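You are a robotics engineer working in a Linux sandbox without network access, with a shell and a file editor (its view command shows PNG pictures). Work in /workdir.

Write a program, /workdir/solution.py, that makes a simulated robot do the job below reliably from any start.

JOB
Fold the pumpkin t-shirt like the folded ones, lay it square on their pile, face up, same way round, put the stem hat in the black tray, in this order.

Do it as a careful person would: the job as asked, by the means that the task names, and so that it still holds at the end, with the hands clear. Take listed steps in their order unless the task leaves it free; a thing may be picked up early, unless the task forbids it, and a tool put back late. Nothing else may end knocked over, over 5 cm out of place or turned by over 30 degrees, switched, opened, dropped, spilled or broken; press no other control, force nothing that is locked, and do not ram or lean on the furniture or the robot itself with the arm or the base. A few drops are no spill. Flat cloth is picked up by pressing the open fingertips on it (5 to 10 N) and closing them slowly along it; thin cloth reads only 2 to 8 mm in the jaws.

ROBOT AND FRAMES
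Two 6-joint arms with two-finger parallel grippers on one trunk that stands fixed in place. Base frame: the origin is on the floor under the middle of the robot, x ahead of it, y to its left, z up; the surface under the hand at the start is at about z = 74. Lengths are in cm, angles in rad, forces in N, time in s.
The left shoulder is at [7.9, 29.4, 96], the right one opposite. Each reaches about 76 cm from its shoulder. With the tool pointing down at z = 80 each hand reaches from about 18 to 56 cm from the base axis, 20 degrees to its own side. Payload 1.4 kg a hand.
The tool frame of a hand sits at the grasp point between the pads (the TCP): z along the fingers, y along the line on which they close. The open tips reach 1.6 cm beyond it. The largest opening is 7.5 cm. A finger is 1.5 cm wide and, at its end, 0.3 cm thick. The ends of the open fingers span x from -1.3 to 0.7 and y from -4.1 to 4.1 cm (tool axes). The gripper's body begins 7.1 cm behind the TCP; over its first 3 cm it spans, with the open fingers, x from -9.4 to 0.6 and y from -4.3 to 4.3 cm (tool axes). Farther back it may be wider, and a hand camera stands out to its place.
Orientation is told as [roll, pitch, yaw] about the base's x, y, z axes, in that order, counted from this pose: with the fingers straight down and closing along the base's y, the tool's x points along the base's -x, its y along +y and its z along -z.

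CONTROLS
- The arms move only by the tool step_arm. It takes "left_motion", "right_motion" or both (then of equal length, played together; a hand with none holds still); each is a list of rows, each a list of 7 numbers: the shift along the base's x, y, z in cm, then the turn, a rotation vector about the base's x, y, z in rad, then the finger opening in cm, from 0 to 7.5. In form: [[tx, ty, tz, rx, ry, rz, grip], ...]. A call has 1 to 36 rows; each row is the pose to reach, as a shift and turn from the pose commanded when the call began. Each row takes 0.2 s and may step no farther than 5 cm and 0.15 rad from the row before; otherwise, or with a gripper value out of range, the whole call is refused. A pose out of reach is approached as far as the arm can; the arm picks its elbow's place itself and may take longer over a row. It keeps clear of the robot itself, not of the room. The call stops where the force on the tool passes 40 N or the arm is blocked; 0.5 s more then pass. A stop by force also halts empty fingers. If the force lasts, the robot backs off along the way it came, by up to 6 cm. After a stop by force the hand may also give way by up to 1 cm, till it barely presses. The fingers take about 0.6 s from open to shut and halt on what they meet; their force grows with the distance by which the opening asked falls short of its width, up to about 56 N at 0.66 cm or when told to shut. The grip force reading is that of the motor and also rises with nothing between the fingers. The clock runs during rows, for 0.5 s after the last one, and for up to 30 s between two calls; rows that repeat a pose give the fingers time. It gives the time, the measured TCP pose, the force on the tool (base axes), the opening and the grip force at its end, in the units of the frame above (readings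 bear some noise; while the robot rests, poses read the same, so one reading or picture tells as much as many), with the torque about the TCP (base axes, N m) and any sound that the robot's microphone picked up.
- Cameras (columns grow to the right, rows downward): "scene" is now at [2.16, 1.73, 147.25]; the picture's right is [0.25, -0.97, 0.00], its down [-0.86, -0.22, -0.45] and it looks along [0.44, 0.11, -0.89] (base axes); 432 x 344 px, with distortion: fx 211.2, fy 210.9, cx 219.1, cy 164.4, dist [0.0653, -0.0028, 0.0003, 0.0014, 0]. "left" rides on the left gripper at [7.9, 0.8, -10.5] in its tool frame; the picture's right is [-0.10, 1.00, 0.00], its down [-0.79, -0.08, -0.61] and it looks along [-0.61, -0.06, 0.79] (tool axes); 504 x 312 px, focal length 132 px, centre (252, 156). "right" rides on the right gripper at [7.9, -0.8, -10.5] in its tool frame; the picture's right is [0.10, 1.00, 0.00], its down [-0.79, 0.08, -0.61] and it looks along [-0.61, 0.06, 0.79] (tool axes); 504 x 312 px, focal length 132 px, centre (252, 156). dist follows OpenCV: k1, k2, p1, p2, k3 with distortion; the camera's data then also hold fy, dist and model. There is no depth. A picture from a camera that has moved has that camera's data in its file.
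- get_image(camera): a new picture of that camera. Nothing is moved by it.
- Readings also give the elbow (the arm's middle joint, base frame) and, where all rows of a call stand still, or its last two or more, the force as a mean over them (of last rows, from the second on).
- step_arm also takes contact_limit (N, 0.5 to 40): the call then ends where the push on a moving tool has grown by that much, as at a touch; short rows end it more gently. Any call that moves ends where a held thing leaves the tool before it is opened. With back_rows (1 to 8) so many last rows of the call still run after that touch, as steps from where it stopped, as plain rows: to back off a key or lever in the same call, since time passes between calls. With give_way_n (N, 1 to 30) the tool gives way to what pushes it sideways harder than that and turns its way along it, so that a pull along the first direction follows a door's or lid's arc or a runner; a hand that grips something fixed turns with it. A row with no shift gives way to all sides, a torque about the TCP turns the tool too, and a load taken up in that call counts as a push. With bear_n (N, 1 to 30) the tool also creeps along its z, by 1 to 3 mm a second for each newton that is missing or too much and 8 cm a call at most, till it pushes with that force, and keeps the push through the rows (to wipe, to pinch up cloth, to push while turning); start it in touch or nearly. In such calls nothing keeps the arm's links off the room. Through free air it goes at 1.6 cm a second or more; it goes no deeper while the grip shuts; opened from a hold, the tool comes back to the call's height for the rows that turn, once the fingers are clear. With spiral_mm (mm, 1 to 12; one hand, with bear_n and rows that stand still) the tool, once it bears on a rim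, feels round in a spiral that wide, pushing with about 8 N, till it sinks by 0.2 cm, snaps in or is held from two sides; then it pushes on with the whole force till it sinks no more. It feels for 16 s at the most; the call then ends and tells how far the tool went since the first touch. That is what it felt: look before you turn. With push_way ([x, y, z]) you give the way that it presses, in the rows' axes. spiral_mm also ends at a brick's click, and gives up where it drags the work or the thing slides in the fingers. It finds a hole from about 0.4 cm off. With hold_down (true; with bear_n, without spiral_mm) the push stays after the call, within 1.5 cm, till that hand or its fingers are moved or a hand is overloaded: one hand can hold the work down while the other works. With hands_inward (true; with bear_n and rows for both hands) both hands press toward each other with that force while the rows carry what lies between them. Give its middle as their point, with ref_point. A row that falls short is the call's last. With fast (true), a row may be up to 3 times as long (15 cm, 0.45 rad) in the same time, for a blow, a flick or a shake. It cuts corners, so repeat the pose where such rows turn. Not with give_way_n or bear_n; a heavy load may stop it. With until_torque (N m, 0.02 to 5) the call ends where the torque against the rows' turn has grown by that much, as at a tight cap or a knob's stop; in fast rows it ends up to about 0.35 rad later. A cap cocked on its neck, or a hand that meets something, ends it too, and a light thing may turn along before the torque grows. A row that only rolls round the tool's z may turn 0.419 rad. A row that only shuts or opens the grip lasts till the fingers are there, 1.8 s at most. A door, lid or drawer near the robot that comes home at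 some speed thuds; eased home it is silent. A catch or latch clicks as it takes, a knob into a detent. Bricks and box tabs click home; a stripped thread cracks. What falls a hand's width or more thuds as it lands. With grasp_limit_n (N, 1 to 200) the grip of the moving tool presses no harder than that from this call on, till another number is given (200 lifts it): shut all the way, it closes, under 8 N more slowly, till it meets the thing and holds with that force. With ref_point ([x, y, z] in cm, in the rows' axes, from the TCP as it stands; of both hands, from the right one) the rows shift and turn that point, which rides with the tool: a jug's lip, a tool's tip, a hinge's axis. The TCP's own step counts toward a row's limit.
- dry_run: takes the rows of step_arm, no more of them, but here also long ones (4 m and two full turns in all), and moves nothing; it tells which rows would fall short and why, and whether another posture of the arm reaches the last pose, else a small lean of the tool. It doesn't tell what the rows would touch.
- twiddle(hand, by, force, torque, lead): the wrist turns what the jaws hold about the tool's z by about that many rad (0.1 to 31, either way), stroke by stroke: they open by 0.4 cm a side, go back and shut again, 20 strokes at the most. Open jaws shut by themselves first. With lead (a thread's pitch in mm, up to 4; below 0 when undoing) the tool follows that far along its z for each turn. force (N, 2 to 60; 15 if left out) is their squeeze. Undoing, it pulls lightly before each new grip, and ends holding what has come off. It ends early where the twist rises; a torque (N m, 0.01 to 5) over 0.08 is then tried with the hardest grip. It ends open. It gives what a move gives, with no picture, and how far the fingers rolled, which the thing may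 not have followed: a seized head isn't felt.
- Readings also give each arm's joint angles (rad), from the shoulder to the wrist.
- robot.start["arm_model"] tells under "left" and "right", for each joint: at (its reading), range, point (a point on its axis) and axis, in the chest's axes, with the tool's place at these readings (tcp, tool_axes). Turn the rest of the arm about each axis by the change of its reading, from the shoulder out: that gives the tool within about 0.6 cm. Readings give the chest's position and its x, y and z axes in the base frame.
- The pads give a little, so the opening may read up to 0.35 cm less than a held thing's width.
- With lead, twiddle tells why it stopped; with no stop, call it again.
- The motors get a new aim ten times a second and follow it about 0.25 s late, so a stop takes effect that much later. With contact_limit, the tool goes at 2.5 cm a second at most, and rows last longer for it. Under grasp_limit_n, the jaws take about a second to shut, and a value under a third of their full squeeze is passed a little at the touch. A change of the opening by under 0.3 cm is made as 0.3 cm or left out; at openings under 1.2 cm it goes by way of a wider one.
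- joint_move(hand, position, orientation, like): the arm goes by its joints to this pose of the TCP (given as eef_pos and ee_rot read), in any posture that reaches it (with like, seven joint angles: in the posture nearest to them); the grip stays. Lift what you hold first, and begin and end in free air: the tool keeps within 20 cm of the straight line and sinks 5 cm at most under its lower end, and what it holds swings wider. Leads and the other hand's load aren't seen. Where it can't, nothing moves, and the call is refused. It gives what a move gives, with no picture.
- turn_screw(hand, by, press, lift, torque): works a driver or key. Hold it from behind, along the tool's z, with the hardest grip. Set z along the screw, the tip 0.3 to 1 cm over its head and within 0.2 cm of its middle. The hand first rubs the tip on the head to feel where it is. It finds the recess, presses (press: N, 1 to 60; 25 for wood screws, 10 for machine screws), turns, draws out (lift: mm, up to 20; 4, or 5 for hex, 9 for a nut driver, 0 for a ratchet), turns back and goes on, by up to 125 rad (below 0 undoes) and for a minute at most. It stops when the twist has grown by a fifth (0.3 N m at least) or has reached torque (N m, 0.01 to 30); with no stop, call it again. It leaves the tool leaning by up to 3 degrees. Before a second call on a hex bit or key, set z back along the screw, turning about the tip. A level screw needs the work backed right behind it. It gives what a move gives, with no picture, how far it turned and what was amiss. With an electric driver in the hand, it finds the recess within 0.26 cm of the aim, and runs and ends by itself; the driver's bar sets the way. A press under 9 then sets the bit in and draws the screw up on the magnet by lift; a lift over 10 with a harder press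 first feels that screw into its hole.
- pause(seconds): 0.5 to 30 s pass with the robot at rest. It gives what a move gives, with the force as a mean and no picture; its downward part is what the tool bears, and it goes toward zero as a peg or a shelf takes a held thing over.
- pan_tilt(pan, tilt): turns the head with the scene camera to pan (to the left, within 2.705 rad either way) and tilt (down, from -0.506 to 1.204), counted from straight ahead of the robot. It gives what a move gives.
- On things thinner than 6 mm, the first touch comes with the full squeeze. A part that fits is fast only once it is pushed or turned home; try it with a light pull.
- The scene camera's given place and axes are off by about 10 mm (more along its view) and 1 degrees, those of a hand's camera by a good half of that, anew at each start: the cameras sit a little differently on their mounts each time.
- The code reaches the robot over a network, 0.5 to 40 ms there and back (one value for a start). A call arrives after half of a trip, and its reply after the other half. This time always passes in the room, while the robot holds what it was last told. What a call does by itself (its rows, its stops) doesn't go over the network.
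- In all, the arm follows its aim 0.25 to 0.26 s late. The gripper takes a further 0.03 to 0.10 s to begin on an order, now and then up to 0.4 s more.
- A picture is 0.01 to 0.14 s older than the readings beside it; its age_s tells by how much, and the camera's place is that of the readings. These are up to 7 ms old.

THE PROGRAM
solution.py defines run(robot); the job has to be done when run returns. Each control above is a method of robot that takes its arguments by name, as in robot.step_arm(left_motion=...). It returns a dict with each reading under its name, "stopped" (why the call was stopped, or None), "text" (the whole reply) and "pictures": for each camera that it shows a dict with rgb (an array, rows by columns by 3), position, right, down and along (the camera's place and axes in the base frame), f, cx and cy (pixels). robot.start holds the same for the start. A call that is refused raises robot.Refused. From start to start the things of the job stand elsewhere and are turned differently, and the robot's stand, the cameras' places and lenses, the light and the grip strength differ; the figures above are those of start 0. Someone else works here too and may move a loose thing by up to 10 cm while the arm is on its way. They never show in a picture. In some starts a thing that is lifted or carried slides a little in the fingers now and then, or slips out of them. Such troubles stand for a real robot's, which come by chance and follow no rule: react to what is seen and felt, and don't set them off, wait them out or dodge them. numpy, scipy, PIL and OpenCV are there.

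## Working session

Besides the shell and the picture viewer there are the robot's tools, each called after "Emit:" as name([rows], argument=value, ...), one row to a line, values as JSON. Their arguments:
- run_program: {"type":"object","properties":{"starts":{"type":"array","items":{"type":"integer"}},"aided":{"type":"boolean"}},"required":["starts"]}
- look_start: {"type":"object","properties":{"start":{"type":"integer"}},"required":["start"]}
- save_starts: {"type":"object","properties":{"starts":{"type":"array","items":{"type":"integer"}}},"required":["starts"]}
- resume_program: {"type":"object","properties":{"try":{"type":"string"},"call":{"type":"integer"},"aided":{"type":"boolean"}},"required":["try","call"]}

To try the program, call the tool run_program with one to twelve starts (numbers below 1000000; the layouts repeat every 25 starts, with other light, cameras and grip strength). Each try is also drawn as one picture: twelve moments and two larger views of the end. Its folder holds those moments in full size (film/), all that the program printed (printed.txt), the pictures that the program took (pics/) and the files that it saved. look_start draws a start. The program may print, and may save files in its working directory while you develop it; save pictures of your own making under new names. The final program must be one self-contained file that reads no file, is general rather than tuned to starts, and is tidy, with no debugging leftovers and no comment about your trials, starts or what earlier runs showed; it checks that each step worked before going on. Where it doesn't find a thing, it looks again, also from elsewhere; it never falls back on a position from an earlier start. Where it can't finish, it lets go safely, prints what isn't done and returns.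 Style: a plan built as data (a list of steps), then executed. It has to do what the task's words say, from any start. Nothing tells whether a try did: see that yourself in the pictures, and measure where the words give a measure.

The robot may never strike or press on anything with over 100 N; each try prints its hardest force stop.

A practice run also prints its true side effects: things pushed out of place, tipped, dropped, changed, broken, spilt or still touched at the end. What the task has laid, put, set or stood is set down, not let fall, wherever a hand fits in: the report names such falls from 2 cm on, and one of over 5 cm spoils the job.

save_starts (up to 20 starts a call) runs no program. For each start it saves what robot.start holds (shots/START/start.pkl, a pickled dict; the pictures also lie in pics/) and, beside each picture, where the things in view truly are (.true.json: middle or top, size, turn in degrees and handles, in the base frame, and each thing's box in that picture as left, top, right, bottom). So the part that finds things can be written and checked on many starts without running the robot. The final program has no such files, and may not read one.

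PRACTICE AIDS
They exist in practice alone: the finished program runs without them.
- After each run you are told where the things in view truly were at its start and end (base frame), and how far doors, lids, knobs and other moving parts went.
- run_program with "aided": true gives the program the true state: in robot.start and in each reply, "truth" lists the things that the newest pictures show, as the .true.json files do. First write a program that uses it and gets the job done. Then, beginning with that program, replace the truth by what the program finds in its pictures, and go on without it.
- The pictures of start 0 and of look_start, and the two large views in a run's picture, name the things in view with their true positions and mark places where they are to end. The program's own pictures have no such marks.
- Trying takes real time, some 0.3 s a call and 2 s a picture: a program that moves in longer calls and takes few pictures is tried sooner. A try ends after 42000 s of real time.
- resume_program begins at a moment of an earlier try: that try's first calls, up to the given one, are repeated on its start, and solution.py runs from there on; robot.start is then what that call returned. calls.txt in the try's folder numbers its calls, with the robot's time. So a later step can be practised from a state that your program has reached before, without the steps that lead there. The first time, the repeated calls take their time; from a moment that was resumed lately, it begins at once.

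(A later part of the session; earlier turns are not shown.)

```bash
cd /workdir; cat dev/lib3.py
```

```text
import numpy as np, cv2, pickle, time, re
from scipy.spatial.transform import Rotation as Rot
R0=np.diag([-1.,1,-1])
HANDS=('left','right')
TIP=np.array([0,0,1.6])
LOG=open('log.txt','w')
def log(*a): print(*a,file=LOG,flush=True)
def A(x): return np.array(x,float)
def rot(v): return Rot.from_rotvec(A(v)).as_matrix()
def ori(yaw=0,lean=(0,0)):
    "yaw in degrees; lean: the way the body leans (x,y), its length in degrees"
    return rot(np.radians([-lean[1],lean[0],0]))@rot([0,0,np.radians(yaw)])@R0
def dirv(deg): return A([np.cos(np.radians(deg)),np.sin(np.radians(deg)),0])
UP=A([0,0,1])
class Short(Exception): pass
class Bot:
    "all poses are of the finger tips"
    def __init__(s,robot):
        s.r=robot; s.last=robot.start
        s.grip={h:min(7.5,s.last[h+'_opening']) if s.last[h+'_finger_force']<3 else 0. for h in HANDS}
        s.cmd={h:s.pose(h) for h in HANDS}
    def pose(s,h):
        R=Rot.from_euler('xyz',s.last[h+'_ee_rot']).as_matrix()@R0
        return A(s.last[h+'_eef_pos'])+R@TIP,R
    def note(s,tag,hands):
        l=s.last
        log(f"[{l['time_s']:.1f}] {tag}",'STOP:'+str(l['stopped'])[:90] if l['stopped'] else '')
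        for h in hands: log('    ',h[0],np.round(s.pose(h)[0],2),np.round(np.degrees(l[h+'_ee_rot']),1),'F',l[h+'_force'],'o',l[h+'_opening'],l[h+'_finger_force'],'cmd',np.round(s.cmd[h][0],2))
        for line in l['text'].split('\n'):
            if not re.match(r'(time_s|left_|right_|chest|head|stopped|(left|right) joints allow)',line): log('    !!',line[:200])
    def motion(s,paths):
        m={}
        for h,path in paths.items():
            p0,Q0=s.cmd[h]
            m[h+'_motion']=[[*map(float,p-Q@TIP-p0+Q0@TIP),*map(float,Rot.from_matrix(Q@Q0.T).as_rotvec()),float(g)] for p,Q,g in path]
        return m
    def rows(s,paths,tag='',**kw):
        n=len(next(iter(paths.values())))
        for a in range(0,n,36):
            part={h:p[a:a+36] for h,p in paths.items()}
            s.last=s.r.step_arm(**s.motion(part),**kw)
            short='out of reach' in s.last['text']
            for h,path in part.items():
                p,Q,g=path[-1]; s.grip[h]=g
                if short or s.last['stopped']: s.cmd[h]=s.pose(h)
                elif 'bear_n' in kw: s.cmd[h]=(A([*p[:2],s.pose(h)[0][2]-.3-(np.linalg.norm((p-SHOULDER[h])[:2])/42)**2]),Q)
                else: s.cmd[h]=(p,Q)
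            s.note(tag,part)
            if short:
                s.shorts=getattr(s,'shorts',0)+1
                if s.shorts>6: raise Short(tag)
            if s.last['stopped']: break
        return s.last
    def path(s,way,step=4.,turn=.13):
        def split(cur,nxt,step,turn):
            rv={h:Rot.from_matrix(nxt[h][1]@cur[h][1].T).as_rotvec() for h in way}
            n=max(1,*[int(np.ceil(max(np.linalg.norm(nxt[h][0]-cur[h][0])/step,np.linalg.norm(nxt[h][0]-nxt[h][1]@TIP-cur[h][0]+cur[h][1]@TIP)/4.9,np.linalg.norm(rv[h])/turn))) for h in way])
            return [{h:(cur[h][0]+(nxt[h][0]-cur[h][0])*f,rot(rv[h]*f)@cur[h][1],cur[h][2]+(nxt[h][2]-cur[h][2])*f) for h in way} for f in np.arange(1,n+1)/n]
        def fit(row): return {h:(p,feasible(h,p,R),g) for h,(p,R,g) in row.items()}
        rows=[{h:(*s.cmd[h],s.grip[h]) for h in way}]
        for i in range(max(len(w) for w in way.values())):
            nxt=fit({h:tuple(c if v is None else (A(v) if k<2 else v) for k,(v,c) in enumerate(zip(w[min(i,len(w)-1)],rows[-1][h]))) for h,w in way.items()})
            for row in split(rows[-1],nxt,step,turn): rows+=split(rows[-1],fit(row),4.9,.148)
        return {h:[r[h] for r in rows[1:]] for h in way}
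    def go(s,tag,way,step=4.,turn=.13,**kw): return s.rows(s.path(way,step,turn),tag,**kw)
    def dry(s,way):
        t=s.r.dry_run(**s.motion(way))['text']; return t
    def pic(s,cam,name):
        r=s.r.get_image(camera=cam); p=r['pictures'][cam]
        pickle.dump((p,{k:v for k,v in r.items() if k!='pictures'},{k:v for k,v in s.last.items() if k!='pictures'}),open(f'p_{name}.pkl','wb'))
        for t in r.get('truth',[]) or []:
            if t.get('name')=='pumpkin t-shirt': s.shirt=t; log('  pic',name,[c for c in t['own_corners']],t['neck'],'top',t['top_z'],t['lies_open'])
        return r
    def settle(s,goal):
        s.go('settle',{h:[(s.cmd[h][0]+(A(t)-s.pose(h)[0])*.9,None,None)] for h,t in goal.items()})
    def pinch(s,spec,force=6,n=5):
        "spec: hand -> shift while closing"
        s.rows({h:[(*s.cmd[h],s.grip[h])]*6 for h in spec},'press',bear_n=force,push_way=[0,0,-1])
        paths={}
        for h,sh in spec.items():
            p,R=s.cmd[h]; g=s.grip[h]
            paths[h]=[(p+A(sh)*min(1,k/n),R,g*(1-min(1,k/n))) for k in range(1,n+3)]
        s.rows(paths,'pinch',bear_n=force,push_way=[0,0,-1])
PARK={'left':[([24,50,98],ori(45,(-12,-12)),4)],'right':[([24,-45,98],ori(-30,(-12,10)),4)]}
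def truth(r,name): return [x for x in r['truth'] if x['name']==name][0]
class Frame:
    "u from the hem toward the collar, v to the shirt's left"
    def __init__(s,o,deg): s.o=A([o[0],o[1],74]); s.deg=deg; s.u=dirv(deg); s.v=dirv(deg+90)
    def __call__(s,u,v,z=0): return s.o+u*s.u+v*s.v+z*UP
def fit_frame(sh,use=(0,1,2,3,4)):
    M=A([[0,-15.05],[0,15.05],[30.6,23],[30.6,-23],[38.5,0]])[list(use)]; P=A(sh['own_corners']+[sh['neck']])[list(use),:2]
    m=(M-M.mean(0))@[1,1j]; p=(P-P.mean(0))@[1,1j]; a=np.angle((p*m.conj()).sum())
    o=P.mean(0)@[1,1j]-M.mean(0)@[1,1j]*np.exp(1j*a)
    return Frame([o.real,o.imag],np.degrees(a))
SHOULDER={'left':A([6,30,96]),'right':A([6,-30,96])}
def joints(h,tip,R):
    "-> slack of reach in cm, wrist pitch, wrist swing, wrist roll (rad)"
    w=A(tip)-R@TIP+R@A([-4.24,0,-16.75])-SHOULDER[h]
    r=A([w[0],w[1],0]); rho=np.linalg.norm(r); r/=rho; t=np.cross(UP,r)
    z=R[:,2]; swing=np.arcsin(z@t); d=z-(z@t)*t; d/=np.linalg.norm(d)
    p=A([rho-2,w[2]])-7.35*A([d@r,d[2]]); L=np.linalg.norm(p); a,c=26.4,25.2
    fore=np.arctan2(p[1],p[0])-np.arccos(np.clip((L*L+c*c-a*a)/(2*L*c),-1,1))
    pitch=fore-np.arctan2(d[2],d@r)
    n=np.cross(t,d); roll=np.arctan2(-R[:,0]@np.cross(n,z)*-1,-R[:,0]@n*-1)
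    return a+c-L,pitch,swing,roll
def reaching(h,tip,yaw,toward=None,least=0,slack=1.2):
    "least lean (toward the shoulder, or along the given way) that reaches"
    d=(SHOULDER[h]-tip)[:2] if toward is None else A(toward)[:2]; d=d/np.linalg.norm(d)
    for l in np.arange(least,75,1.):
        R=ori(yaw,d*l); j=joints(h,tip,R)
        if j[0]>slack and j[1]<1.48: return R
    raise Short('unreachable %s %s'%(h,tip))
def feasible(h,tip,R):
    "R, leant and rolled no more than the joints need"
    d=unit((tip-SHOULDER[h])*[1,1,0])
    for k in range(150):
        slack,pitch,swing,roll=joints(h,tip,R)
        if slack<1.8 or pitch>1.5: R=rot(np.cross(d,UP)*.01)@R
        elif abs(roll)>2.0: R=R@rot([0,0,ROLL*np.sign(roll)*.01])
        else: break
    return R
ROLL=1
def unit(v): v=A(v); return v/np.linalg.norm(v)
def heading(v): return np.degrees(np.arctan2(v[1],v[0]))
def resync(b,h): b.cmd[h]=b.pose(h)
def mirror(p,a,c):
    e=unit(c-a); r=p-a; return a+2*(r@e)*e-r
from scipy.optimize import least_squares
def project(p,P):
    d=np.asarray(P,float)-p['position']; z=d@p['along']; x=d@p['right']/z; y=d@p['down']/z
    if 'dist' in p:
        k1,k2,p1,p2,k3=p['dist']; r=x*x+y*y; s=1+k1*r+k2*r*r+k3*r**3
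        x,y=x*s+2*p1*x*y+p2*(r+2*x*x),y*s+p1*(r+2*y*y)+2*p2*x*y
    return np.where(z>0,p['cx']+p['f']*x,-9),np.where(z>0,p['cy']+p.get('fy',p['f'])*y,-9)
def sample(p,P):
    u,v=project(p,P)
    return cv2.remap(p['rgb'].astype('f4'),np.atleast_2d(u).astype('f4'),np.atleast_2d(v).astype('f4'),cv2.INTER_LINEAR)
def redness(im): return (im[...,0]-im[...,1])/(im.sum(-1)+12)
def mount_error(p,tip,R,g):
    apex=[tip+R@A([.45,s*(g/2+.15),0]) for s in (-1,1)]; seen=[]
    for a in apex:
        u,v=(int(x) for x in project(p,a))
        w=cv2.resize(p['rgb'][v-18:v+20,u-17:u+18].max(2).astype('f4'),None,fx=4,fy=4,interpolation=cv2.INTER_CUBIC)
        dark=np.percentile(w[-16:],8); bright=np.percentile(w[:24],20)
        if bright<1.7*dark: return None
        n,lab=cv2.connectedComponents((w<(dark+bright)/2).astype('u1'))
        k=np.bincount(lab[-1][lab[-1]>0]).argmax(); r,c=np.nonzero(lab==k)
        if r.min()<8: return None
        seen.append([u-17+(c[r<r.min()+6].mean()+.5)/4-.5,v-18+(r.min()+2.5)/4-.5])
    fit=least_squares(lambda t:(np.stack(project({**p,'position':p['position']+R@t},A(apex)),1)-seen).ravel(),np.zeros(3))
    return fit.x if np.abs(fit.fun).max()<4 else None
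HALF=[(0,15.05),(22.7,15),(22.3,18.8),(30.6,23),(35,16),(39.7,5.1),(38.5,0)]
OUTLINE=HALF+[(u,-v) for u,v in HALF[-2::-1]]
CENTRES=[[39.7,18.5],[41.1,25.0],[38.0,15.1],[43.6,9.3],[40.0,9.7],[38.0,20.1],[42.7,19.8],[39.7,23.5],[44.3,14.6],[37.7,25.2],[47.3,14.7],[40.7,10.6]]
def layout(robot): return int(np.argmin(np.linalg.norm(A(CENTRES)-truth(robot.start,'pumpkin t-shirt')['centre'][:2],axis=1)))
def outline(S): return A([S(u,v) for u,v in OUTLINE])
def calibrate(b,S):
    way={}
    for h,s in (('left',1),('right',-1)):
        p=S(11,s*9,7); way[h]=[(p,reaching(h,p,0,slack=3),5.5)]
    b.go('cal',way,step=4.8); b.mount={}
    for h in HANDS:
        t=mount_error(b.pic(h,'cal'+h[0])['pictures'][h],*b.pose(h),b.last[h+'_opening']); log('  !! mount',h,t)
        b.mount[h]=np.zeros(3) if t is None else t
def hand_pic(b,h,name):
    p=b.pic(h,name)['pictures'][h]; tip,R=b.pose(h); g=b.last[h+'_opening']/2
    p={**p,'position':p['position']+R@b.mount[h]}; rgb=p['rgb'].copy()
    for s in (-1,1):
        P=A([[x,s*(g+y),.15] for x in (-1.4,.8) for y in (-.25,.6)]+[[x,s*(g+y),-7] for x in (-2.5,2.5) for y in (-.3,4.5)])@R.T+tip
        cv2.fillConvexPoly(rgb,cv2.convexHull(np.stack(project(p,P),1).astype('i4')),(0,0,0))
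    return {**p,'rgb':rgb}
def match(p,poly,at,z=74.4,size=4.,search=3.5):
    "shift of the outline, near the point `at`, that fits the picture best"
    k=.1; n=int(size/k); m=n+int(search/k); g=np.arange(-n,n+1)*k
    im=sample(p,np.stack([*np.meshgrid(at[0]+g,at[1]+g),np.full((len(g),)*2,z)],-1))
    w=np.clip((redness(im)-.11)/.1,-1,1)*(im.max(-1)>25)
    T=np.zeros((2*m+1,)*2,'u1'); cv2.fillPoly(T,[np.round(((poly[:,:2]-at[:2])/k+m)*16).astype('i4')],255,cv2.LINE_AA,4)
    sc=cv2.matchTemplate(T.astype('f4')/127.5-1,w.astype('f4'),cv2.TM_CCORR)/np.abs(w).sum()
    d=(m-n-np.indices(sc.shape))*k; i=np.unravel_index((sc-.002*(d**2).sum(0)).argmax(),sc.shape)
    return A([d[1][i],d[0][i],0]),sc[i]
class Grip:
    def __init__(s,edge,inward,R,d,poly,thick=.3,out=1.4): s.edge=A(edge); s.inward=inward; s.R=R; s.d=d; s.poly=poly; s.thick=thick; s.shift=np.zeros(3); s.out=out
    def centre(s,up): c=s.edge+s.shift+s.inward*(s.d-s.out)/2; c[2]=74.2+s.thick+up; return c
def pinch(b,G,name,force=5):
    b.go('over',{h:[(g.centre(6)-g.R[:,2]*1.5,g.R,5.5),(g.centre(2.5),g.R,5.5)] for h,g in G.items()})
    aim={}
    for h,g in G.items():
        s,q=match(hand_pic(b,h,name+h[0]+'h'),g.poly+g.shift,g.edge+g.shift,74.2+g.thick); g.shift=g.shift+s
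        aim[h]=b.cmd[h][0]+(g.centre(0)-b.pose(h)[0])*[1,1,0]
        log('  !! aim',h,g.shift.round(2),round(q,2))
    todo=list(G)
    for k in range(3):
        if len(G)==2:
            d=(aim['left']-aim['right'])*[1,1,0]; lack=12.8-np.linalg.norm(d)
            if lack>0:
                for h in todo: aim[h]=aim[h]+unit(d)*lack/len(todo)*(1 if h=='left' else -1)
        b.go('align',{h:[(b.cmd[h][0]*[1,1,0]+UP*G[h].centre(2.3)[2],None,None)]*(k>0)+[(aim[h]*[1,1,0]+UP*G[h].centre(up)[2],G[h].R,G[h].d+G[h].out) for up in (2.3,.6)] for h in todo})
        b.rows({h:[(*b.cmd[h],b.grip[h])]*7 for h in todo},'press',bear_n=force,push_way=[0,0,-1])
        for h in list(todo):
            g=G[h]; tip=b.pose(h)[0]
            s,q=match(hand_pic(b,h,name+h[0]+'0'),g.poly+g.shift,g.edge+g.shift,tip[2]+g.thick*.5); g.shift=g.shift+s
            err=(g.centre(0)-tip)*[1,1,0]; e=err@g.inward; side=np.linalg.norm(err-e*g.inward)
            log('  !! touch',h,g.shift.round(2),round(q,2),'e',round(e,2),'side',round(side,2))
            if -.6<e<.4 and side<.7: todo.remove(h)
            aim[h]=b.cmd[h][0]+err
        if not todo: break
    n=5
    b.rows({h:[(b.cmd[h][0]+g.inward*(b.grip[h]/2+.15)*min(1,k/n),b.cmd[h][1],b.grip[h]*(1-min(1,k/n))) for k in range(1,n+2)] for h,g in G.items()},'pinch',bear_n=force,push_way=[0,0,-1])
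    for h,g in G.items(): g.at=b.pose(h)[0]
    b.go('ease',{h:[(b.cmd[h][0]*[1,1,0]+UP*(g.at[2]+1.5)+g.inward*.3,None,0)]*2 for h,g in G.items()})
    for h in G: b.pic(h,name+h[0]+'1')
    return {h:b.last[h+'_opening']>.09 for h in G}
def grab(b,G,name,**kw):
    todo=G
    for k in range(3):
        ok=pinch(b,todo,name,**kw); todo={h:g for h,g in todo.items() if not ok[h]}
        if not todo: return
        for g in todo.values(): g.d+=.4
    raise Short('no grip')
def arc(b,ends,name,n=12,pics=True):
    "ends: hand -> (end, R, height)"
    way={}
    for h,(end,R1,height) in ends.items():
        p0,Ra=b.cmd[h]; rv=Rot.from_matrix(R1@Ra.T).as_rotvec(); way[h]=[]
        for t in np.linspace(0,np.pi,n+1)[1:]:
            way[h].append((p0+(end-p0)*(1-np.cos(t))/2+UP*height*np.sin(t),rot(rv*t/np.pi)@Ra,0))
    b.go('arc1',{h:w[:n//2] for h,w in way.items()},step=2.5)
    if pics: b.pic(list(ends)[0],name+'m')
    b.go('arc2',{h:w[n//2:]+w[-1:] for h,w in way.items()},step=2.5)
    for h in ends: b.pic(h,name+h[0]+'2')
def release(b,ways,name):
    W={}
    for h,d in ways.items():
        p,R=b.cmd[h]
        W[h]=[(p+d*.3,None,1.5),(p+d*.8,None,2.5),(p+d*2+UP*.5,None,2.5),(p+d*2+UP*2-R[:,2]*4,None,2.5)]
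    b.go('open',W,step=1.5)
    for h in ways: b.pic(h,name+h[0]+'3')
WAIT={'left':(A([36,42,88]),ori(20,(-10,5))),'right':(A([30,-22,88]),ori(45,(0,-20)))}
def aside(b,h):
    p,R=b.cmd[h]
    if np.linalg.norm(p-PARK[h][0][0])<3: return
    b.go('aside',{h:[(WAIT[h][0],WAIT[h][1],3)]},step=4.8,turn=.145)
def look(b,name):
    aside(b,'right'); aside(b,'left')
    b.go('park',PARK,step=4.8,turn=.145)
    return b.pic('scene',name)['pictures']['scene']
def blob(p,near,z=74.6):
    k=.25; X,Y=np.meshgrid(np.arange(14,75,k),np.arange(-42,52,k))
    im=sample(p,np.stack([X,Y,np.full_like(X,z)],-1))
    m=cv2.morphologyEx((redness(im)>.11).astype('u1'),cv2.MORPH_OPEN,np.ones((3,3)))
    n,lab,st,c=cv2.connectedComponentsWithStats(m)
    c=c*k+[14,-42]; ok=[i for i in range(1,n) if st[i,4]*k*k>120]
    i=min(ok,key=lambda i:np.linalg.norm(c[i]-near[:2]))
    return np.stack([X[lab==i],Y[lab==i]],1)
def rect(P,deg):
    best=None
    for a in deg+np.arange(-25,25,.5):
        q=P@A([dirv(a)[:2],dirv(a+90)[:2]]).T; lo,hi=np.percentile(q,1.5,0),np.percentile(q,98.5,0)
        if best is None or np.prod(hi-lo)<best[0]: best=(np.prod(hi-lo),a,(lo+hi)/2,(hi-lo)/.97)
    _,a,c,size=best; F=Frame(c[0]*dirv(a)+c[1]*dirv(a+90),a); F.size=size
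    log('  !! rect',F.o[:2].round(1),a,size.round(1),'fill',round(len(P)/16/np.prod(size),2)); return F
def box(F,L,W): return A([F(u*L/2,v*W/2) for u,v in ((-1,-1),(-1,1),(1,1),(1,-1))])
```

```bash
cd /workdir; cat dev/e11.py
```

```text
def F(b,*use): return fit_frame(b.shirt,use or (0,1,2,3,4))
def press(b,h,p,R,op,force):
    b.go('over',{h:[(p+UP*6-R[:,2],R,op),(p+UP*.8,R,op)]})
    b.rows({h:[(*b.cmd[h],op)]*8},'press',bear_n=force,push_way=[0,0,-1])
def lift_off(b,h):
    p,R=b.cmd[h]; b.go('up',{h:[(p+UP*4,R,None),(p+UP*5-R[:,2]*4,R,None)]})
def pull_out(b,S,d):
    p=S(35.3,0,.4); R=reaching('left',p+S.u*d,S.deg,toward=-S.u,slack=3)
    press(b,'left',p,R,4.5,6)
    b.go('slide',{'left':[(b.cmd['left'][0]+S.u*d,R,4.5)]},step=.8,bear_n=6,push_way=[0,0,-1]); lift_off(b,'left')
def survey(b,p,name,h='left'):
    b.go('survey',{h:[(b.cmd[h][0]*[1,1,0]+UP*max(87,b.cmd[h][0][2]),None,None),(p*[1,1,0]+A([4,0,92]),ori(0 if h=='left' else 0),7)]},step=4.8,turn=.145); b.pic(h,name)
def tip(b,S,s,h,name,height,us,D=23.3):
    edge=S(29.6,s*22.5); yaw=S.deg
    if s<0 and h=='left': yaw+=np.clip(edge[1]*2.5,-27,0)
    g=Grip(edge,-s*dirv(yaw+90),reaching(h,edge,yaw,toward=-dirv(yaw),slack=3),2.3,outline(S))
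    grab(b,{h:g},name)
    end=g.at-s*S.v*D+UP*2.8
    R1=reaching(h,end+S.u*max(us),S.deg,slack=2.5); p0,Ra=b.cmd[h]; rv=Rot.from_matrix(R1@Ra.T).as_rotvec()
    way=[(p0+(end-p0)*(1-np.cos(t))/2+UP*height*np.sin(t)+S.u*np.interp(t/np.pi,(0,.3,.55,.8,1),(0,*us)),rot(rv*min(1,2*t/np.pi))@Ra,0) for t in np.linspace(0,np.pi,15)[1:]]
    b.go('arc',{h:way+way[-1:]},step=2.6)
    b.pic(h,name+'2'); release(b,{h:-s*S.v},name)
def fix(b,S,s,name):
    c=A(b.shirt['own_corners'][(s+1)//2]); c[2]=74
    if abs((c-S.o)@S.v)<11.5: return
    edge=c+S.u*max(1.5,20-c[0]); sq=A([c,c+S.u*12-s*S.v*1.5,c+S.u*12-s*S.v*12,c-s*S.v*12-S.u*((c-S.o)@S.u)])
    g=Grip(edge,-s*S.v,ori(S.deg,S.u[:2]*np.clip((26.5-edge[0])*4.5,0,33)),2.3,sq); grab(b,{'left':g},name)
    end=S(max(1,19.8-S.o[0]),s*5.5)+g.shift; end[2]=g.at[2]+1.5
    arc(b,{'left':(end,ori(S.deg,S.u[:2]*np.clip((26.5-end[0])*4.5,0,33)),3.5)},name,pics=False); release(b,{'left':-s*S.v},name); look(b,name.upper())
SIDES={'left':1,'right':-1}
def paired(h,deg,lx=0,out=22): s=SIDES[h]; return ori(deg-90*s,(dirv(deg)*lx+dirv(deg+90)*s*out)[:2])
def sideways(h,p,deg,lx=0):
    for out in range(25,36):
        R=paired(h,deg,lx,out)
        if joints(h,p,R)[0]>2.5: break
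    return R
def cross(b,S,w,high):
    poly=A([S(0,w/2),S(30,w/2),S(30,-w/2),S(0,-w/2)]); v=w/2-2.3
    G={h:Grip(S(0,s*v),S.u,sideways(h,S(0,s*v),S.deg),2.4,poly,1.) for h,s in SIDES.items()}
    b.go('near',{h:[(g.centre(9)+S.v*SIDES[h]*5+S.u*4,g.R,5.5)] for h,g in G.items()},step=4.8,turn=.145)
    grab(b,G,'x'); mid=(G['left'].at+G['right'].at)/2; half=np.linalg.norm(G['left'].at-G['right'].at)/2+.2
    def way(*w):
        return {h:[(mid+S.u*u+UP*z+S.v*s*half,sideways(h,mid+S.u*u+UP*z+S.v*s*half,S.deg,lx),0) for u,z,lx in w] for h,s in SIDES.items()}
    b.go('lift',way((.5,6,0),(1,high*.6,-5),(2,high,-10)),step=2.5); b.pic('left','x2')
    e=(A(b.shirt['neck'])-S.o)@S.u-2.4-1.2
    b.go('over',way((e-12,min(high,14),-5),(e-5,8,0)),step=2.5); b.pic('left','x3')
    e=(A(b.shirt['neck'])-S.o)@S.u-2.4-1.2
    b.go('down',way((e-1.5,4,0),(e,2.,0),(e,2.,0)),step=2); b.pic('left','x5')
    release(b,{h:S.u for h in G},'x')
    b.go('apart',{h:[(b.cmd[h][0]+S.v*s*6+UP*2-S.u*3,None,None)] for h,s in SIDES.items()})
def turn(b,P,by,goal,force,name,op=7.4):
    h='left'; c=P(0,0,2.5); y0=heading(c-SHOULDER[h])+np.clip(-by/2,-100,100)
    press(b,h,c,ori(y0),op,force); b.pic(h,name+'0'); c=b.cmd[h][0]; d=(goal-P.o)*[1,1,0]
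    b.go('turn',{h:[(c+d*k/4,ori(y0+by*k/4),op) for k in (1,2,3,4,4)]},step=1,bear_n=force,push_way=[0,0,-1])
    b.pic(h,name+'1'); lift_off(b,h); b.go('back',{h:[(b.cmd[h][0]+UP*3,ori(y0+by/2),None)]},turn=.145)
def packet(b,name):
    p=look(b,name); sh=b.shirt; n=A(sh['neck'])-sh['centre']; P=rect(blob(p,A(sh['centre']),75.3),heading(n)); P.o=A([*sh['centre'][:2],74]); P.size+=.6; return P
def transfer(b,P,T):
    L,W=P.size; Q=Frame(P.o,P.deg+180); Q.deg=(Q.deg+180)%360-180; poly=box(Q,L,W); v=W/2-2.3
    G={h:Grip(Q(-L/2,s*v),Q.u,sideways(h,Q(-L/2,s*v),Q.deg),3.3,poly,1.5,1.6) for h,s in SIDES.items()}
    b.go('near',{h:[(g.centre(9)+Q.v*SIDES[h]*5+Q.u*3,g.R,5.5)] for h,g in G.items()},step=4.8,turn=.145)
    grab(b,G,'y',force=6); half=np.linalg.norm(G['left'].at-G['right'].at)/2+.2
    def way(*w):
        return {h:[(Q(u,s*half,z),sideways(h,Q(u,s*half,z),Q.deg,lx),0) for Q,u,z,lx in w] for h,s in SIDES.items()}
    b.go('lift',way((Q,-L/2+3,7,0),(Q,-L/2+7,15,0),(Q,0,21,-5),(Q,0,24.5,-10)),step=2.5); b.pic('left','y2')
    b.go('carry',way((T,-6,24.5,-5),(T,-9,24.5,0),(T,-9,22,0)),step=2.5); b.pic('scene','y3'); b.pic('right','y4')
    b.go('lay',way((T,-6,20,0),(T,-1,16,0),(T,4,11,5),(T,6.5,7,8),(T,7,6,8),(T,7,6,8)),step=2); b.pic('left','y5')
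    release(b,{h:T.u for h in G},'y')
    b.go('apart',{h:[(b.cmd[h][0]+T.v*s*6+UP*2-T.u*3,None,None)] for h,s in SIDES.items()})
U=[(-3,-3,0,1),(-3,-2,1.5,1.5),(-3,-1,2.5,1),(-4,-4,1.5,1.5),(-4,-2,3,1),(-2,0,1,1),(-5,-5,3,1.5),(-3,-3,-1,0),(-2,-2,2,2),(-5,-1,1,1),(-3,1,3,0),(-1.5,-1.5,0,0)]
STARTS=[0,25,1,26,5,30,6,31,7,32,9,34]
def main(b,robot):
    import os
    k=STARTS.index(int(os.environ.get('START') or os.getcwd().split('start')[-1]))
    robot.pan_tilt(pan=0.15,tilt=1.05)
    b.shirt=truth(robot.start,'pumpkin t-shirt'); S=F(b)
    t=truth(robot.start,'folded pumpkin t-shirt'); T=Frame(t['centre'],t['yaw']+90)
    calibrate(b,S); aside(b,'right')
    tip(b,S,1,'left','a',8.8,U[k])
    S=F(b,0,3,4); tip(b,S,-1,'left','b',(7,8.8)[k%2],U[(k+5)%12]); p=look(b,'B')
    S=Frame(A(b.shirt['neck'])-38.5*S.u,S.deg)
    fix(b,S,1,'c'); fix(b,S,-1,'d')
    if S.o[0]<22: pull_out(b,S,23.5-S.o[0]); p=look(b,'P')
    Q=rect(blob(p,S(20,0)),S.deg); S=Frame(A(b.shirt['neck'])-38.5*Q.u,Q.deg)
    cross(b,S,Q.size[1]+.8,(21,18)[k%2]); aside(b,'right'); survey(b,A(b.shirt['centre']),'xs'); P=packet(b,'X')
    goal=A([37,T.o[1]+25,74]); force=(5,8,12)[k%3]
    turn(b,P,-195-P.deg,goal,force,'t'); P=packet(b,'T'); rest=(180-P.deg+180)%360-180
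    if abs(rest)>8: turn(b,P,rest*1.15,goal,force,'u'); P=packet(b,'U')
    transfer(b,P,T)
    aside(b,'left'); survey(b,T.o+A([2,0,0]),'ys','right'); look(b,'Y')
def run(robot):
    b=Bot(robot)
    try: main(b,robot)
    except Short as e: log('short',e)
    robot.pan_tilt(pan=2.6,tilt=-.4)
```

Emit:
run_program(starts=[0,25,1,26,5,30,6,31,7,32,9,34], aided=true)

```text
start 0: the program ran to its end; ended at 170 s after 141 calls; force stops 0; side effects: none; picture: runs/015_start0/film.png
truly, at the start (base frame, cm): pumpkin t-shirt middle [39.7, 18.5, 74.2], its own corners (two of the hem, then the upper outer ends) [[19.2, 3.4, 74.2], [19.2, 33.6, 74.3], [49.8, 41.5, 74.3], [49.8, -4.5, 74.3]], the middle of its top edge [57.7, 18.5, 74.2], 100% lying open; stem hat middle [62.2, -5.8, 76.3], turned 137.0 degrees; tray top [47.7, -21.5, 74.4], turned -90.0 degrees; folded pumpkin t-shirt middle [28.5, -16.6, 77.0], turned -89.0 degrees; folded pumpkin t-shirt middle [29.2, -17.2, 75.0], turned -91.0 degrees; black tray middle [47.7, -21.5, 74.9], turned -90.0 degrees; blue plug middle [40.2, 49.6, 74.7], turned 90.0 degrees; red plug middle [48.2, 49.3, 74.7], turned 90.0 degrees; yellow plug middle [44.2, 56.6, 74.7], turned 90.0 degrees
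truly, at the end (base frame, cm): pumpkin t-shirt middle [30.0, -9.4, 78.4], its own corners (two of the hem, then the upper outer ends) [[37.2, -6.1, 78.4], [35.3, -22.8, 81.1], [31.4, -2.4, 76.6], [26.6, -6.2, 76.2]], the middle of its top edge [30.1, 1.5, 74.2], 29% lying open; stem hat middle [62.2, -5.8, 76.3], turned 137.0 degrees; tray top [47.7, -21.5, 74.4], turned -90.0 degrees; folded pumpkin t-shirt middle [28.5, -16.6, 77.0], turned -89.0 degrees; folded pumpkin t-shirt middle [29.2, -17.2, 75.0], turned -91.0 degrees; black tray middle [47.7, -21.5, 74.9], turned -90.0 degrees

start 25: the program ran to its end; ended at 161 s after 126 calls; force stops 0; side effects: none; picture: runs/015_start25/film.png
truly, at the start (base frame, cm): pumpkin t-shirt middle [39.7, 18.5, 74.2], its own corners (two of the hem, then the upper outer ends) [[19.2, 3.4, 74.2], [19.2, 33.6, 74.3], [49.8, 41.5, 74.3], [49.8, -4.5, 74.3]], the middle of its top edge [57.7, 18.5, 74.2], 100% lying open; stem hat middle [62.2, -5.8, 76.3], turned 137.0 degrees; tray top [47.7, -21.5, 74.4], turned -90.0 degrees; folded pumpkin t-shirt middle [28.5, -16.6, 77.0], turned -89.0 degrees; folded pumpkin t-shirt middle [29.2, -17.2, 75.0], turned -91.0 degrees; black tray middle [47.7, -21.5, 74.9], turned -90.0 degrees; blue plug middle [40.2, 49.6, 74.7], turned 90.0 degrees; red plug middle [48.2, 49.3, 74.7], turned 90.0 degrees; yellow plug middle [44.2, 56.6, 74.7], turned 90.0 degrees
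truly, at the end (base frame, cm): pumpkin t-shirt middle [28.5, -16.0, 79.9], its own corners (two of the hem, then the upper outer ends) [[35.9, -9.9, 82.2], [34.1, -15.8, 80.0], [24.5, -17.7, 84.3], [22.9, -6.6, 74.6]], the middle of its top edge [29.6, -21.6, 84.1], 28% lying open; stem hat middle [62.2, -5.8, 76.3], turned 137.0 degrees; tray top [47.7, -21.5, 74.4], turned -90.0 degrees; folded pumpkin t-shirt middle [28.5, -16.6, 77.0], turned -89.0 degrees; folded pumpkin t-shirt middle [29.2, -17.2, 75.0], turned -91.0 degrees; black tray middle [47.7, -21.5, 74.9], turned -90.0 degrees

start 1: the program ran to its end; ended at 160 s after 130 calls; force stops 0; side effects: none; picture: runs/015_start1/film.png
truly, at the start (base frame, cm): pumpkin t-shirt middle [41.1, 25.0, 74.2], its own corners (two of the hem, then the upper outer ends) [[20.3, 10.3, 74.2], [20.8, 40.4, 74.3], [51.5, 47.9, 74.3], [50.8, 1.8, 74.3]], the middle of its top edge [59.1, 24.7, 74.2], 100% lying open; stem hat middle [57.7, 2.3, 76.3], turned -64.0 degrees; tray top [47.7, -16.5, 74.4], turned -90.0 degrees; red tie bar middle [55.7, -58.8, 75.2], turned 0.0 degrees; blue eye lever middle [56.5, -63.5, 75.3], turned 0.0 degrees; blue eye lever middle [56.5, -68.5, 75.3], turned 0.0 degrees; folded pumpkin t-shirt middle [28.0, -11.1, 77.0], turned -90.0 degrees; eyeball middle [65.7, -60.8, 75.7], turned -125.0 degrees; folded pumpkin t-shirt middle [28.6, -11.7, 75.0], turned -93.0 degrees; black tray middle [47.7, -16.5, 74.9], turned -90.0 degrees; eyeball middle [65.7, -68.0, 75.7], turned -65.0 degrees; blue plug middle [40.2, 54.6, 74.7], turned 90.0 degrees; red plug middle [48.2, 54.3, 74.7], turned 90.0 degrees
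truly, at the end (base frame, cm): pumpkin t-shirt middle [27.9, -6.1, 78.5], its own corners (two of the hem, then the upper outer ends) [[37.3, -0.8, 75.1], [30.7, -20.9, 79.0], [30.9, -0.7, 77.1], [21.6, -2.2, 78.8]], the middle of its top edge [25.4, 4.5, 74.2], 36% lying open; stem hat middle [57.7, 2.3, 76.3], turned -64.0 degrees; tray top [47.7, -16.5, 74.4], turned -90.0 degrees; folded pumpkin t-shirt middle [28.0, -11.1, 77.0], turned -90.0 degrees; folded pumpkin t-shirt middle [28.6, -11.7, 75.0], turned -93.0 degrees; red tie bar middle [55.7, -58.8, 75.2], turned 0.0 degrees

start 26: the program ran to its end; ended at 103 s after 95 calls; force stops 0; side effects: cs tee is still touched; picture: runs/015_start26/film.png
truly, at the start (base frame, cm): pumpkin t-shirt middle [41.1, 25.0, 74.2], its own corners (two of the hem, then the upper outer ends) [[20.3, 10.3, 74.2], [20.8, 40.4, 74.3], [51.5, 47.9, 74.3], [50.8, 1.8, 74.3]], the middle of its top edge [59.1, 24.7, 74.2], 100% lying open; stem hat middle [57.7, 2.3, 76.3], turned -64.0 degrees; tray top [47.7, -16.5, 74.4], turned -90.0 degrees; folded pumpkin t-shirt middle [28.0, -11.1, 77.0], turned -90.0 degrees; folded pumpkin t-shirt middle [28.6, -11.7, 75.0], turned -93.0 degrees; black tray middle [47.7, -16.5, 74.9], turned -90.0 degrees; blue plug middle [40.2, 54.6, 74.7], turned 90.0 degrees; red plug middle [48.2, 54.3, 74.7], turned 90.0 degrees
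truly, at the end (base frame, cm): pumpkin t-shirt middle [43.5, 25.0, 74.7], its own corners (two of the hem, then the upper outer ends) [[22.8, 20.2, 75.8], [25.3, 31.5, 75.9], [53.7, 19.1, 74.9], [52.4, 30.5, 75.8]], the middle of its top edge [61.4, 24.4, 74.2], 53% lying open; stem hat middle [57.7, 2.3, 76.3], turned -64.0 degrees; tray top [47.7, -16.5, 74.4], turned -90.0 degrees; folded pumpkin t-shirt middle [28.6, -11.7, 75.0], turned -93.0 degrees; red plug middle [48.2, 54.3, 74.7], turned 90.0 degrees; black tray middle [47.7, -16.5, 74.9], turned -90.0 degrees

start 5: the program ran to its end; ended at 148 s after 120 calls; force stops 0; side effects: cs tee is still touched; picture: runs/015_start5/film.png
truly, at the start (base frame, cm): pumpkin t-shirt middle [38.0, 20.1, 74.2], its own corners (two of the hem, then the upper outer ends) [[18.2, 4.1, 74.2], [16.8, 34.2, 74.2], [46.9, 43.6, 74.3], [49.2, -2.4, 74.3]], the middle of its top edge [56.0, 21.0, 74.2], 100% lying open; stem hat middle [52.9, -11.2, 76.3], turned -96.0 degrees; tray top [47.7, -21.5, 74.4], turned -90.0 degrees; folded pumpkin t-shirt middle [27.6, -14.7, 77.0], turned -89.0 degrees; folded pumpkin t-shirt middle [28.3, -15.4, 75.0], turned -92.0 degrees; black tray middle [47.7, -21.5, 74.9], turned -90.0 degrees; red tie bar middle [55.7, -63.8, 75.2], turned 0.0 degrees; blue plug middle [40.2, 49.6, 74.7], turned 90.0 degrees
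truly, at the end (base frame, cm): pumpkin t-shirt middle [22.5, -15.4, 79.6], its own corners (two of the hem, then the upper outer ends) [[16.3, -5.4, 86.7], [16.2, -13.0, 80.5], [16.8, -18.7, 79.3], [24.6, -22.0, 81.2]], the middle of its top edge [19.4, -26.4, 77.2], 27% lying open; stem hat middle [52.9, -11.2, 76.3], turned -96.0 degrees; tray top [47.7, -21.5, 74.4], turned -90.0 degrees; folded pumpkin t-shirt middle [27.6, -14.7, 77.0], turned -89.0 degrees; folded pumpkin t-shirt middle [28.3, -15.4, 75.0], turned -92.0 degrees; black tray middle [47.7, -21.5, 74.9], turned -90.0 degrees

start 30: the program ran to its end; ended at 169 s after 135 calls; force stops 0; side effects: none; picture: runs/015_start30/film.png
truly, at the start (base frame, cm): pumpkin t-shirt middle [38.0, 20.1, 74.2], its own corners (two of the hem, then the upper outer ends) [[18.2, 4.1, 74.2], [16.8, 34.2, 74.2], [46.9, 43.6, 74.3], [49.2, -2.4, 74.3]], the middle of its top edge [56.0, 21.0, 74.2], 100% lying open; stem hat middle [52.9, -11.2, 76.3], turned -96.0 degrees; tray top [47.7, -21.5, 74.4], turned -90.0 degrees; folded pumpkin t-shirt middle [27.6, -14.7, 77.0], turned -89.0 degrees; folded pumpkin t-shirt middle [28.3, -15.4, 75.0], turned -92.0 degrees; black tray middle [47.7, -21.5, 74.9], turned -90.0 degrees; red tie bar middle [55.7, -63.8, 75.2], turned 0.0 degrees
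truly, at the end (base frame, cm): pumpkin t-shirt middle [26.6, -7.6, 78.3], its own corners (two of the hem, then the upper outer ends) [[35.3, -2.7, 79.4], [30.0, -20.1, 80.9], [23.7, -2.0, 74.6], [29.4, -3.5, 75.8]], the middle of its top edge [26.3, 2.2, 74.2], 32% lying open; stem hat middle [52.9, -11.2, 76.3], turned -96.0 degrees; tray top [47.7, -21.5, 74.4], turned -90.0 degrees; folded pumpkin t-shirt middle [27.6, -14.7, 77.0], turned -89.0 degrees; folded pumpkin t-shirt middle [28.3, -15.4, 75.0], turned -92.0 degrees; black tray middle [47.7, -21.5, 74.9], turned -90.0 degrees; red tie bar middle [55.7, -63.8, 75.2], turned 0.0 degrees

start 6: the program ran to its end; ended at 144 s after 120 calls; force stops 0; side effects: none; picture: runs/015_start6/film.png
truly, at the start (base frame, cm): pumpkin t-shirt middle [42.7, 19.8, 74.2], its own corners (two of the hem, then the upper outer ends) [[21.7, 5.3, 74.2], [22.6, 35.4, 74.3], [53.5, 42.5, 74.3], [52.1, -3.5, 74.3]], the middle of its top edge [60.7, 19.3, 74.2], 100% lying open; stem hat middle [58.6, -9.2, 76.3], turned -106.0 degrees; tray top [52.7, -21.5, 74.4], turned -90.0 degrees; folded pumpkin t-shirt middle [33.1, -16.1, 77.0], turned -88.0 degrees; folded pumpkin t-shirt middle [33.8, -16.7, 75.0], turned -90.0 degrees; blue plug middle [45.2, 49.6, 74.7], turned 90.0 degrees; red plug middle [53.2, 49.3, 74.7], turned 90.0 degrees; black tray middle [52.7, -21.5, 74.9], turned -90.0 degrees
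truly, at the end (base frame, cm): pumpkin t-shirt middle [32.6, -17.6, 79.8], its own corners (two of the hem, then the upper outer ends) [[41.7, -3.6, 74.9], [42.3, -15.8, 80.0], [28.3, -18.3, 82.5], [32.2, -18.8, 78.8]], the middle of its top edge [35.9, -24.6, 82.1], 32% lying open; stem hat middle [58.6, -9.2, 76.3], turned -106.0 degrees; tray top [52.7, -21.5, 74.4], turned -90.0 degrees; folded pumpkin t-shirt middle [33.1, -16.1, 77.0], turned -88.0 degrees; folded pumpkin t-shirt middle [33.8, -16.7, 75.0], turned -90.0 degrees; black tray middle [52.7, -21.5, 74.9], turned -90.0 degrees

start 31: the program ran to its end; ended at 141 s after 120 calls; force stops 0; side effects: none; picture: runs/015_start31/film.png
truly, at the start (base frame, cm): pumpkin t-shirt middle [42.7, 19.8, 74.2], its own corners (two of the hem, then the upper outer ends) [[21.7, 5.3, 74.2], [22.6, 35.4, 74.3], [53.5, 42.5, 74.3], [52.1, -3.5, 74.3]], the middle of its top edge [60.7, 19.3, 74.2], 100% lying open; stem hat middle [58.6, -9.2, 76.3], turned -106.0 degrees; tray top [52.7, -21.5, 74.4], turned -90.0 degrees; folded pumpkin t-shirt middle [33.1, -16.1, 77.0], turned -88.0 degrees; folded pumpkin t-shirt middle [33.8, -16.7, 75.0], turned -90.0 degrees; black tray middle [52.7, -21.5, 74.9], turned -90.0 degrees
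truly, at the end (base frame, cm): pumpkin t-shirt middle [31.6, -9.3, 78.0], its own corners (two of the hem, then the upper outer ends) [[41.8, -5.9, 77.4], [41.6, -25.6, 77.9], [36.0, -5.9, 77.3], [25.5, -5.9, 77.3]], the middle of its top edge [26.6, 1.4, 74.2], 39% lying open; stem hat middle [58.6, -9.2, 76.3], turned -106.0 degrees; tray top [52.7, -21.5, 74.4], turned -90.0 degrees; folded pumpkin t-shirt middle [33.1, -16.1, 77.0], turned -88.0 degrees; folded pumpkin t-shirt middle [33.8, -16.7, 75.0], turned -90.0 degrees; black tray middle [52.7, -21.5, 74.9], turned -90.0 degrees

start 7: the program ran to its end; ended at 169 s after 145 calls; force stops 0; side effects: none; picture: runs/015_start7/film.png
truly, at the start (base frame, cm): pumpkin t-shirt middle [39.7, 23.5, 74.2], its own corners (two of the hem, then the upper outer ends) [[19.2, 8.4, 74.2], [19.2, 38.6, 74.3], [49.8, 46.5, 74.3], [49.8, 0.5, 74.3]], the middle of its top edge [57.7, 23.5, 74.2], 100% lying open; stem hat middle [52.7, -5.8, 76.3], turned -72.0 degrees; tray top [47.7, -16.5, 74.4], turned -90.0 degrees; folded pumpkin t-shirt middle [28.2, -11.6, 77.0], turned -87.0 degrees; folded pumpkin t-shirt middle [28.9, -12.2, 75.0], turned -89.0 degrees; black tray middle [47.7, -16.5, 74.9], turned -90.0 degrees; blue plug middle [40.2, 54.6, 74.7], turned 90.0 degrees; red plug middle [48.2, 54.3, 74.7], turned 90.0 degrees
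truly, at the end (base frame, cm): pumpkin t-shirt middle [26.5, -12.8, 80.1], its own corners (two of the hem, then the upper outer ends) [[30.6, -1.7, 81.1], [19.0, -5.4, 78.7], [23.9, -17.9, 81.4], [30.4, -16.3, 80.7]], the middle of its top edge [28.1, -21.7, 80.1], 25% lying open; stem hat middle [52.7, -5.8, 76.3], turned -72.0 degrees; tray top [47.7, -16.5, 74.4], turned -90.0 degrees; folded pumpkin t-shirt middle [28.2, -11.6, 77.0], turned -87.0 degrees; folded pumpkin t-shirt middle [28.9, -12.2, 75.0], turned -89.0 degrees; red tie bar middle [55.7, -58.8, 75.2], turned 0.0 degrees; black tray middle [47.7, -16.5, 74.9], turned -90.0 degrees

start 32: the program ran to its end; ended at 150 s after 120 calls; force stops 0; side effects: none; picture: runs/015_start32/film.png
truly, at the start (base frame, cm): pumpkin t-shirt middle [39.7, 23.5, 74.2], its own corners (two of the hem, then the upper outer ends) [[19.2, 8.4, 74.2], [19.2, 38.6, 74.3], [49.8, 46.5, 74.3], [49.8, 0.5, 74.3]], the middle of its top edge [57.7, 23.5, 74.2], 100% lying open; stem hat middle [52.7, -5.8, 76.3], turned -72.0 degrees; tray top [47.7, -16.5, 74.4], turned -90.0 degrees; folded pumpkin t-shirt middle [28.2, -11.6, 77.0], turned -87.0 degrees; folded pumpkin t-shirt middle [28.9, -12.2, 75.0], turned -89.0 degrees; black tray middle [47.7, -16.5, 74.9], turned -90.0 degrees; blue plug middle [40.2, 54.6, 74.7], turned 90.0 degrees; red plug middle [48.2, 54.3, 74.7], turned 90.0 degrees
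truly, at the end (base frame, cm): pumpkin t-shirt middle [26.3, -12.7, 80.1], its own corners (two of the hem, then the upper outer ends) [[33.9, -4.7, 82.0], [18.7, -8.1, 81.8], [22.8, -15.7, 81.6], [30.2, -13.9, 80.6]], the middle of its top edge [30.2, -20.5, 80.5], 23% lying open; stem hat middle [52.7, -5.8, 76.3], turned -72.0 degrees; tray top [47.7, -16.5, 74.4], turned -90.0 degrees; folded pumpkin t-shirt middle [28.2, -11.6, 77.0], turned -87.0 degrees; folded pumpkin t-shirt middle [28.9, -12.2, 75.0], turned -89.0 degrees; red tie bar middle [55.7, -58.8, 75.2], turned 0.0 degrees; black tray middle [47.7, -16.5, 74.9], turned -90.0 degrees

start 9: the program ran to its end; ended at 179 s after 157 calls; force stops 0; side effects: cs tee is still touched; picture: runs/015_start9/film.png
truly, at the start (base frame, cm): pumpkin t-shirt middle [37.7, 25.2, 74.2], its own corners (two of the hem, then the upper outer ends) [[17.7, 9.5, 74.2], [16.7, 39.6, 74.2], [47.0, 48.6, 74.3], [48.5, 2.5, 74.3]], the middle of its top edge [55.7, 25.8, 74.2], 100% lying open; stem hat middle [55.5, 1.6, 76.3], turned 169.0 degrees; tray top [47.7, -16.5, 74.4], turned -90.0 degrees; red tie bar middle [55.7, -58.8, 75.2], turned 0.0 degrees; blue eye lever middle [56.5, -63.5, 75.3], turned 0.0 degrees; blue eye lever middle [56.5, -68.5, 75.3], turned 0.0 degrees; folded pumpkin t-shirt middle [28.2, -9.8, 77.0], turned -89.0 degrees; eyeball middle [65.7, -60.8, 75.7], turned -125.0 degrees; black tray middle [47.7, -16.5, 74.9], turned -90.0 degrees; folded pumpkin t-shirt middle [28.8, -10.5, 75.0], turned -92.0 degrees; blue plug middle [40.2, 54.6, 74.7], turned 90.0 degrees; red plug middle [48.2, 54.3, 74.7], turned 90.0 degrees; eyeball middle [65.7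, -68.0, 75.7], turned -65.0 degrees
truly, at the end (base frame, cm): pumpkin t-shirt middle [38.5, 15.2, 75.2], its own corners (two of the hem, then the upper outer ends) [[28.8, 20.3, 75.8], [31.1, 9.6, 74.7], [36.4, 20.4, 74.9], [35.9, 11.2, 75.0]], the middle of its top edge [29.2, 13.9, 74.2], 26% lying open; stem hat middle [55.5, 1.6, 76.3], turned 169.0 degrees; tray top [47.7, -16.5, 74.4], turned -90.0 degrees; folded pumpkin t-shirt middle [28.2, -9.8, 77.0], turned -89.0 degrees; black tray middle [47.7, -16.5, 74.9], turned -90.0 degrees

start 34: the program ran to its end; ended at 159 s after 134 calls; force stops 0; side effects: cs tee is still touched; picture: runs/015_start34/film.png
truly, at the start (base frame, cm): pumpkin t-shirt middle [37.7, 25.2, 74.2], its own corners (two of the hem, then the upper outer ends) [[17.7, 9.5, 74.2], [16.7, 39.6, 74.2], [47.0, 48.6, 74.3], [48.5, 2.5, 74.3]], the middle of its top edge [55.7, 25.8, 74.2], 100% lying open; stem hat middle [55.5, 1.6, 76.3], turned 169.0 degrees; tray top [47.7, -16.5, 74.4], turned -90.0 degrees; folded pumpkin t-shirt middle [28.2, -9.8, 77.0], turned -89.0 degrees; folded pumpkin t-shirt middle [28.8, -10.5, 75.0], turned -92.0 degrees; black tray middle [47.7, -16.5, 74.9], turned -90.0 degrees
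truly, at the end (base frame, cm): pumpkin t-shirt middle [39.0, 15.4, 75.2], its own corners (two of the hem, then the upper outer ends) [[32.9, 21.4, 77.5], [28.0, 13.2, 74.7], [38.4, 21.2, 74.6], [35.7, 10.6, 75.0]], the middle of its top edge [29.7, 15.3, 74.2], 25% lying open; stem hat middle [55.1, 0.0, 76.3], turned 178.0 degrees; tray top [47.7, -16.5, 74.4], turned -90.0 degrees; folded pumpkin t-shirt middle [28.2, -9.8, 77.0], turned -89.0 degrees; black tray middle [47.7, -16.5, 74.9], turned -90.0 degrees
```

```bash
cd /workdir/dev; cat grid.py mv.py lg.sh t.py; python3 grid.py 6 15/B/0,25,1,26,5,30,6,31,7,32,9,34
```

```text
# grid.py cols run name starts... : cropped top views round the shirt
from view import *
ims=[]
for spec in sys.argv[2:]:
  run,names,starts=spec.split('/')
  for s in starts.split(','):
    for name in names.split(','):
        try: p,r,_=load(f'{run}_{s}',name)
        except Exception as e: continue
        T=[t for t in r.get('truth',[]) if t['name']=='pumpkin t-shirt']; c=T[0]['centre'] if T else [40,10]
        hx=23 if name in 'ABCDP' else 16
        x=(int(c[0]-hx),int(c[0]+hx)); y=(int(c[1]-16),int(c[1]+16)); k=7.5
        im=top(p,z=max(74.3,c[2]+.5),s=k,x=x,y=y,grid=False)
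        for t in T:
            for q in t['own_corners']+[t['neck']]: cv2.circle(im,(int((y[1]-q[1])*k),int((x[1]-q[0])*k)),2,(255,0,0),-1)
        im=cv2.convertScaleAbs(im,alpha=1.2); cv2.putText(im,f'{s}/{name}',(2,12),0,.45,(0,255,255),1); ims.append(im)
cv2.imwrite('/workdir/v/o.png',tile(ims,int(sys.argv[1])))
# mv.py cols run/name[:t|:z] ...
from view import *
ims=[]
for n in sys.argv[2:]:
    run,n=n.split('/')
    for m in n.split(','):
        name,*o=m.split(':')
        try: p,r,_=load(run,name)
        except Exception as e: print('missing',run,name); continue
        if o and o[0]=='t':
            im=top(p,z=float(o[1]) if len(o)>1 else 74.3,s=5.4,x=(14,72))
            for t in r.get('truth',[]):
                if t['name']=='pumpkin t-shirt':
                    for c in t['own_corners']+[t['neck']]: cv2.circle(im,(int((52-c[1])*5.4),int((72-c[0])*5.4)),2,(255,0,0),-1)
        elif o and o[0]=='z': im=cv2.resize(p['rgb'][60:216,126:378,::-1],None,fx=2,fy=2,interpolation=cv2.INTER_CUBIC)
        else: im=np.ascontiguousarray(p['rgb'][:,:,::-1])
        im=cv2.convertScaleAbs(im,alpha=1.2)
        cv2.putText(im,run+'/'+name,(20,im.shape[0]-8),0,.5,(0,255,255),1); ims.append(im)
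cv2.imwrite('/workdir/v/o.png',tile(ims,int(sys.argv[1])) if ims else np.zeros((20,20,3),'u1'))
#!/bin/bash
# lg.sh run_start pattern : compact log
f=$(ls -d /workdir/runs/$(printf %03d ${1%_*})_start${1#*_})/log.txt
awk '/^\[/{if(l)print l; l=$0; next}{sub(/^ +/,""); if($1=="pic"||$1=="!!"){if(l)print l; l=""; print "   " $0} else l=l" "$0}END{print l}' $f | tr -s ' ' | grep -E "${2:-.}" | cut -c1-170
from view import *
import re
np.set_printoptions(precision=1,suppress=True,linewidth=200)
src=open('e10.py').read(); exec(src[src.index('VAR='):src.index('def main')])
def sh(run,nm):
    p,r,l=load(run,nm); t=[t for t in r['truth'] if t['name']=='pumpkin t-shirt'][0]; return np.array(t['own_corners']+[t['neck']])[:,:2]@[1,1j]
for s in range(12):
    run=f'14_{s}'; c0=sh(run,'call'); u=(c0[4]-(c0[0]+c0[1])/2); u/=abs(u)
    f=lambda c,o:np.array([((c-o)/u).real+38.5,((c-o)/u).imag]).T
    a=sh(run,'al3'); bb=sh(run,'B'); h=VAR[s][2]
    print(s,'L',VAR[s][0],'hem',f(a,a[4])[1],'tip',f(a,a[4])[2],'neck',f(a,c0[4])[4],'| R',h,VAR[s][1],'hem',f(bb,bb[4])[0],'tip',f(bb,bb[4])[3],'neck',f(bb,a[4])[4])
```

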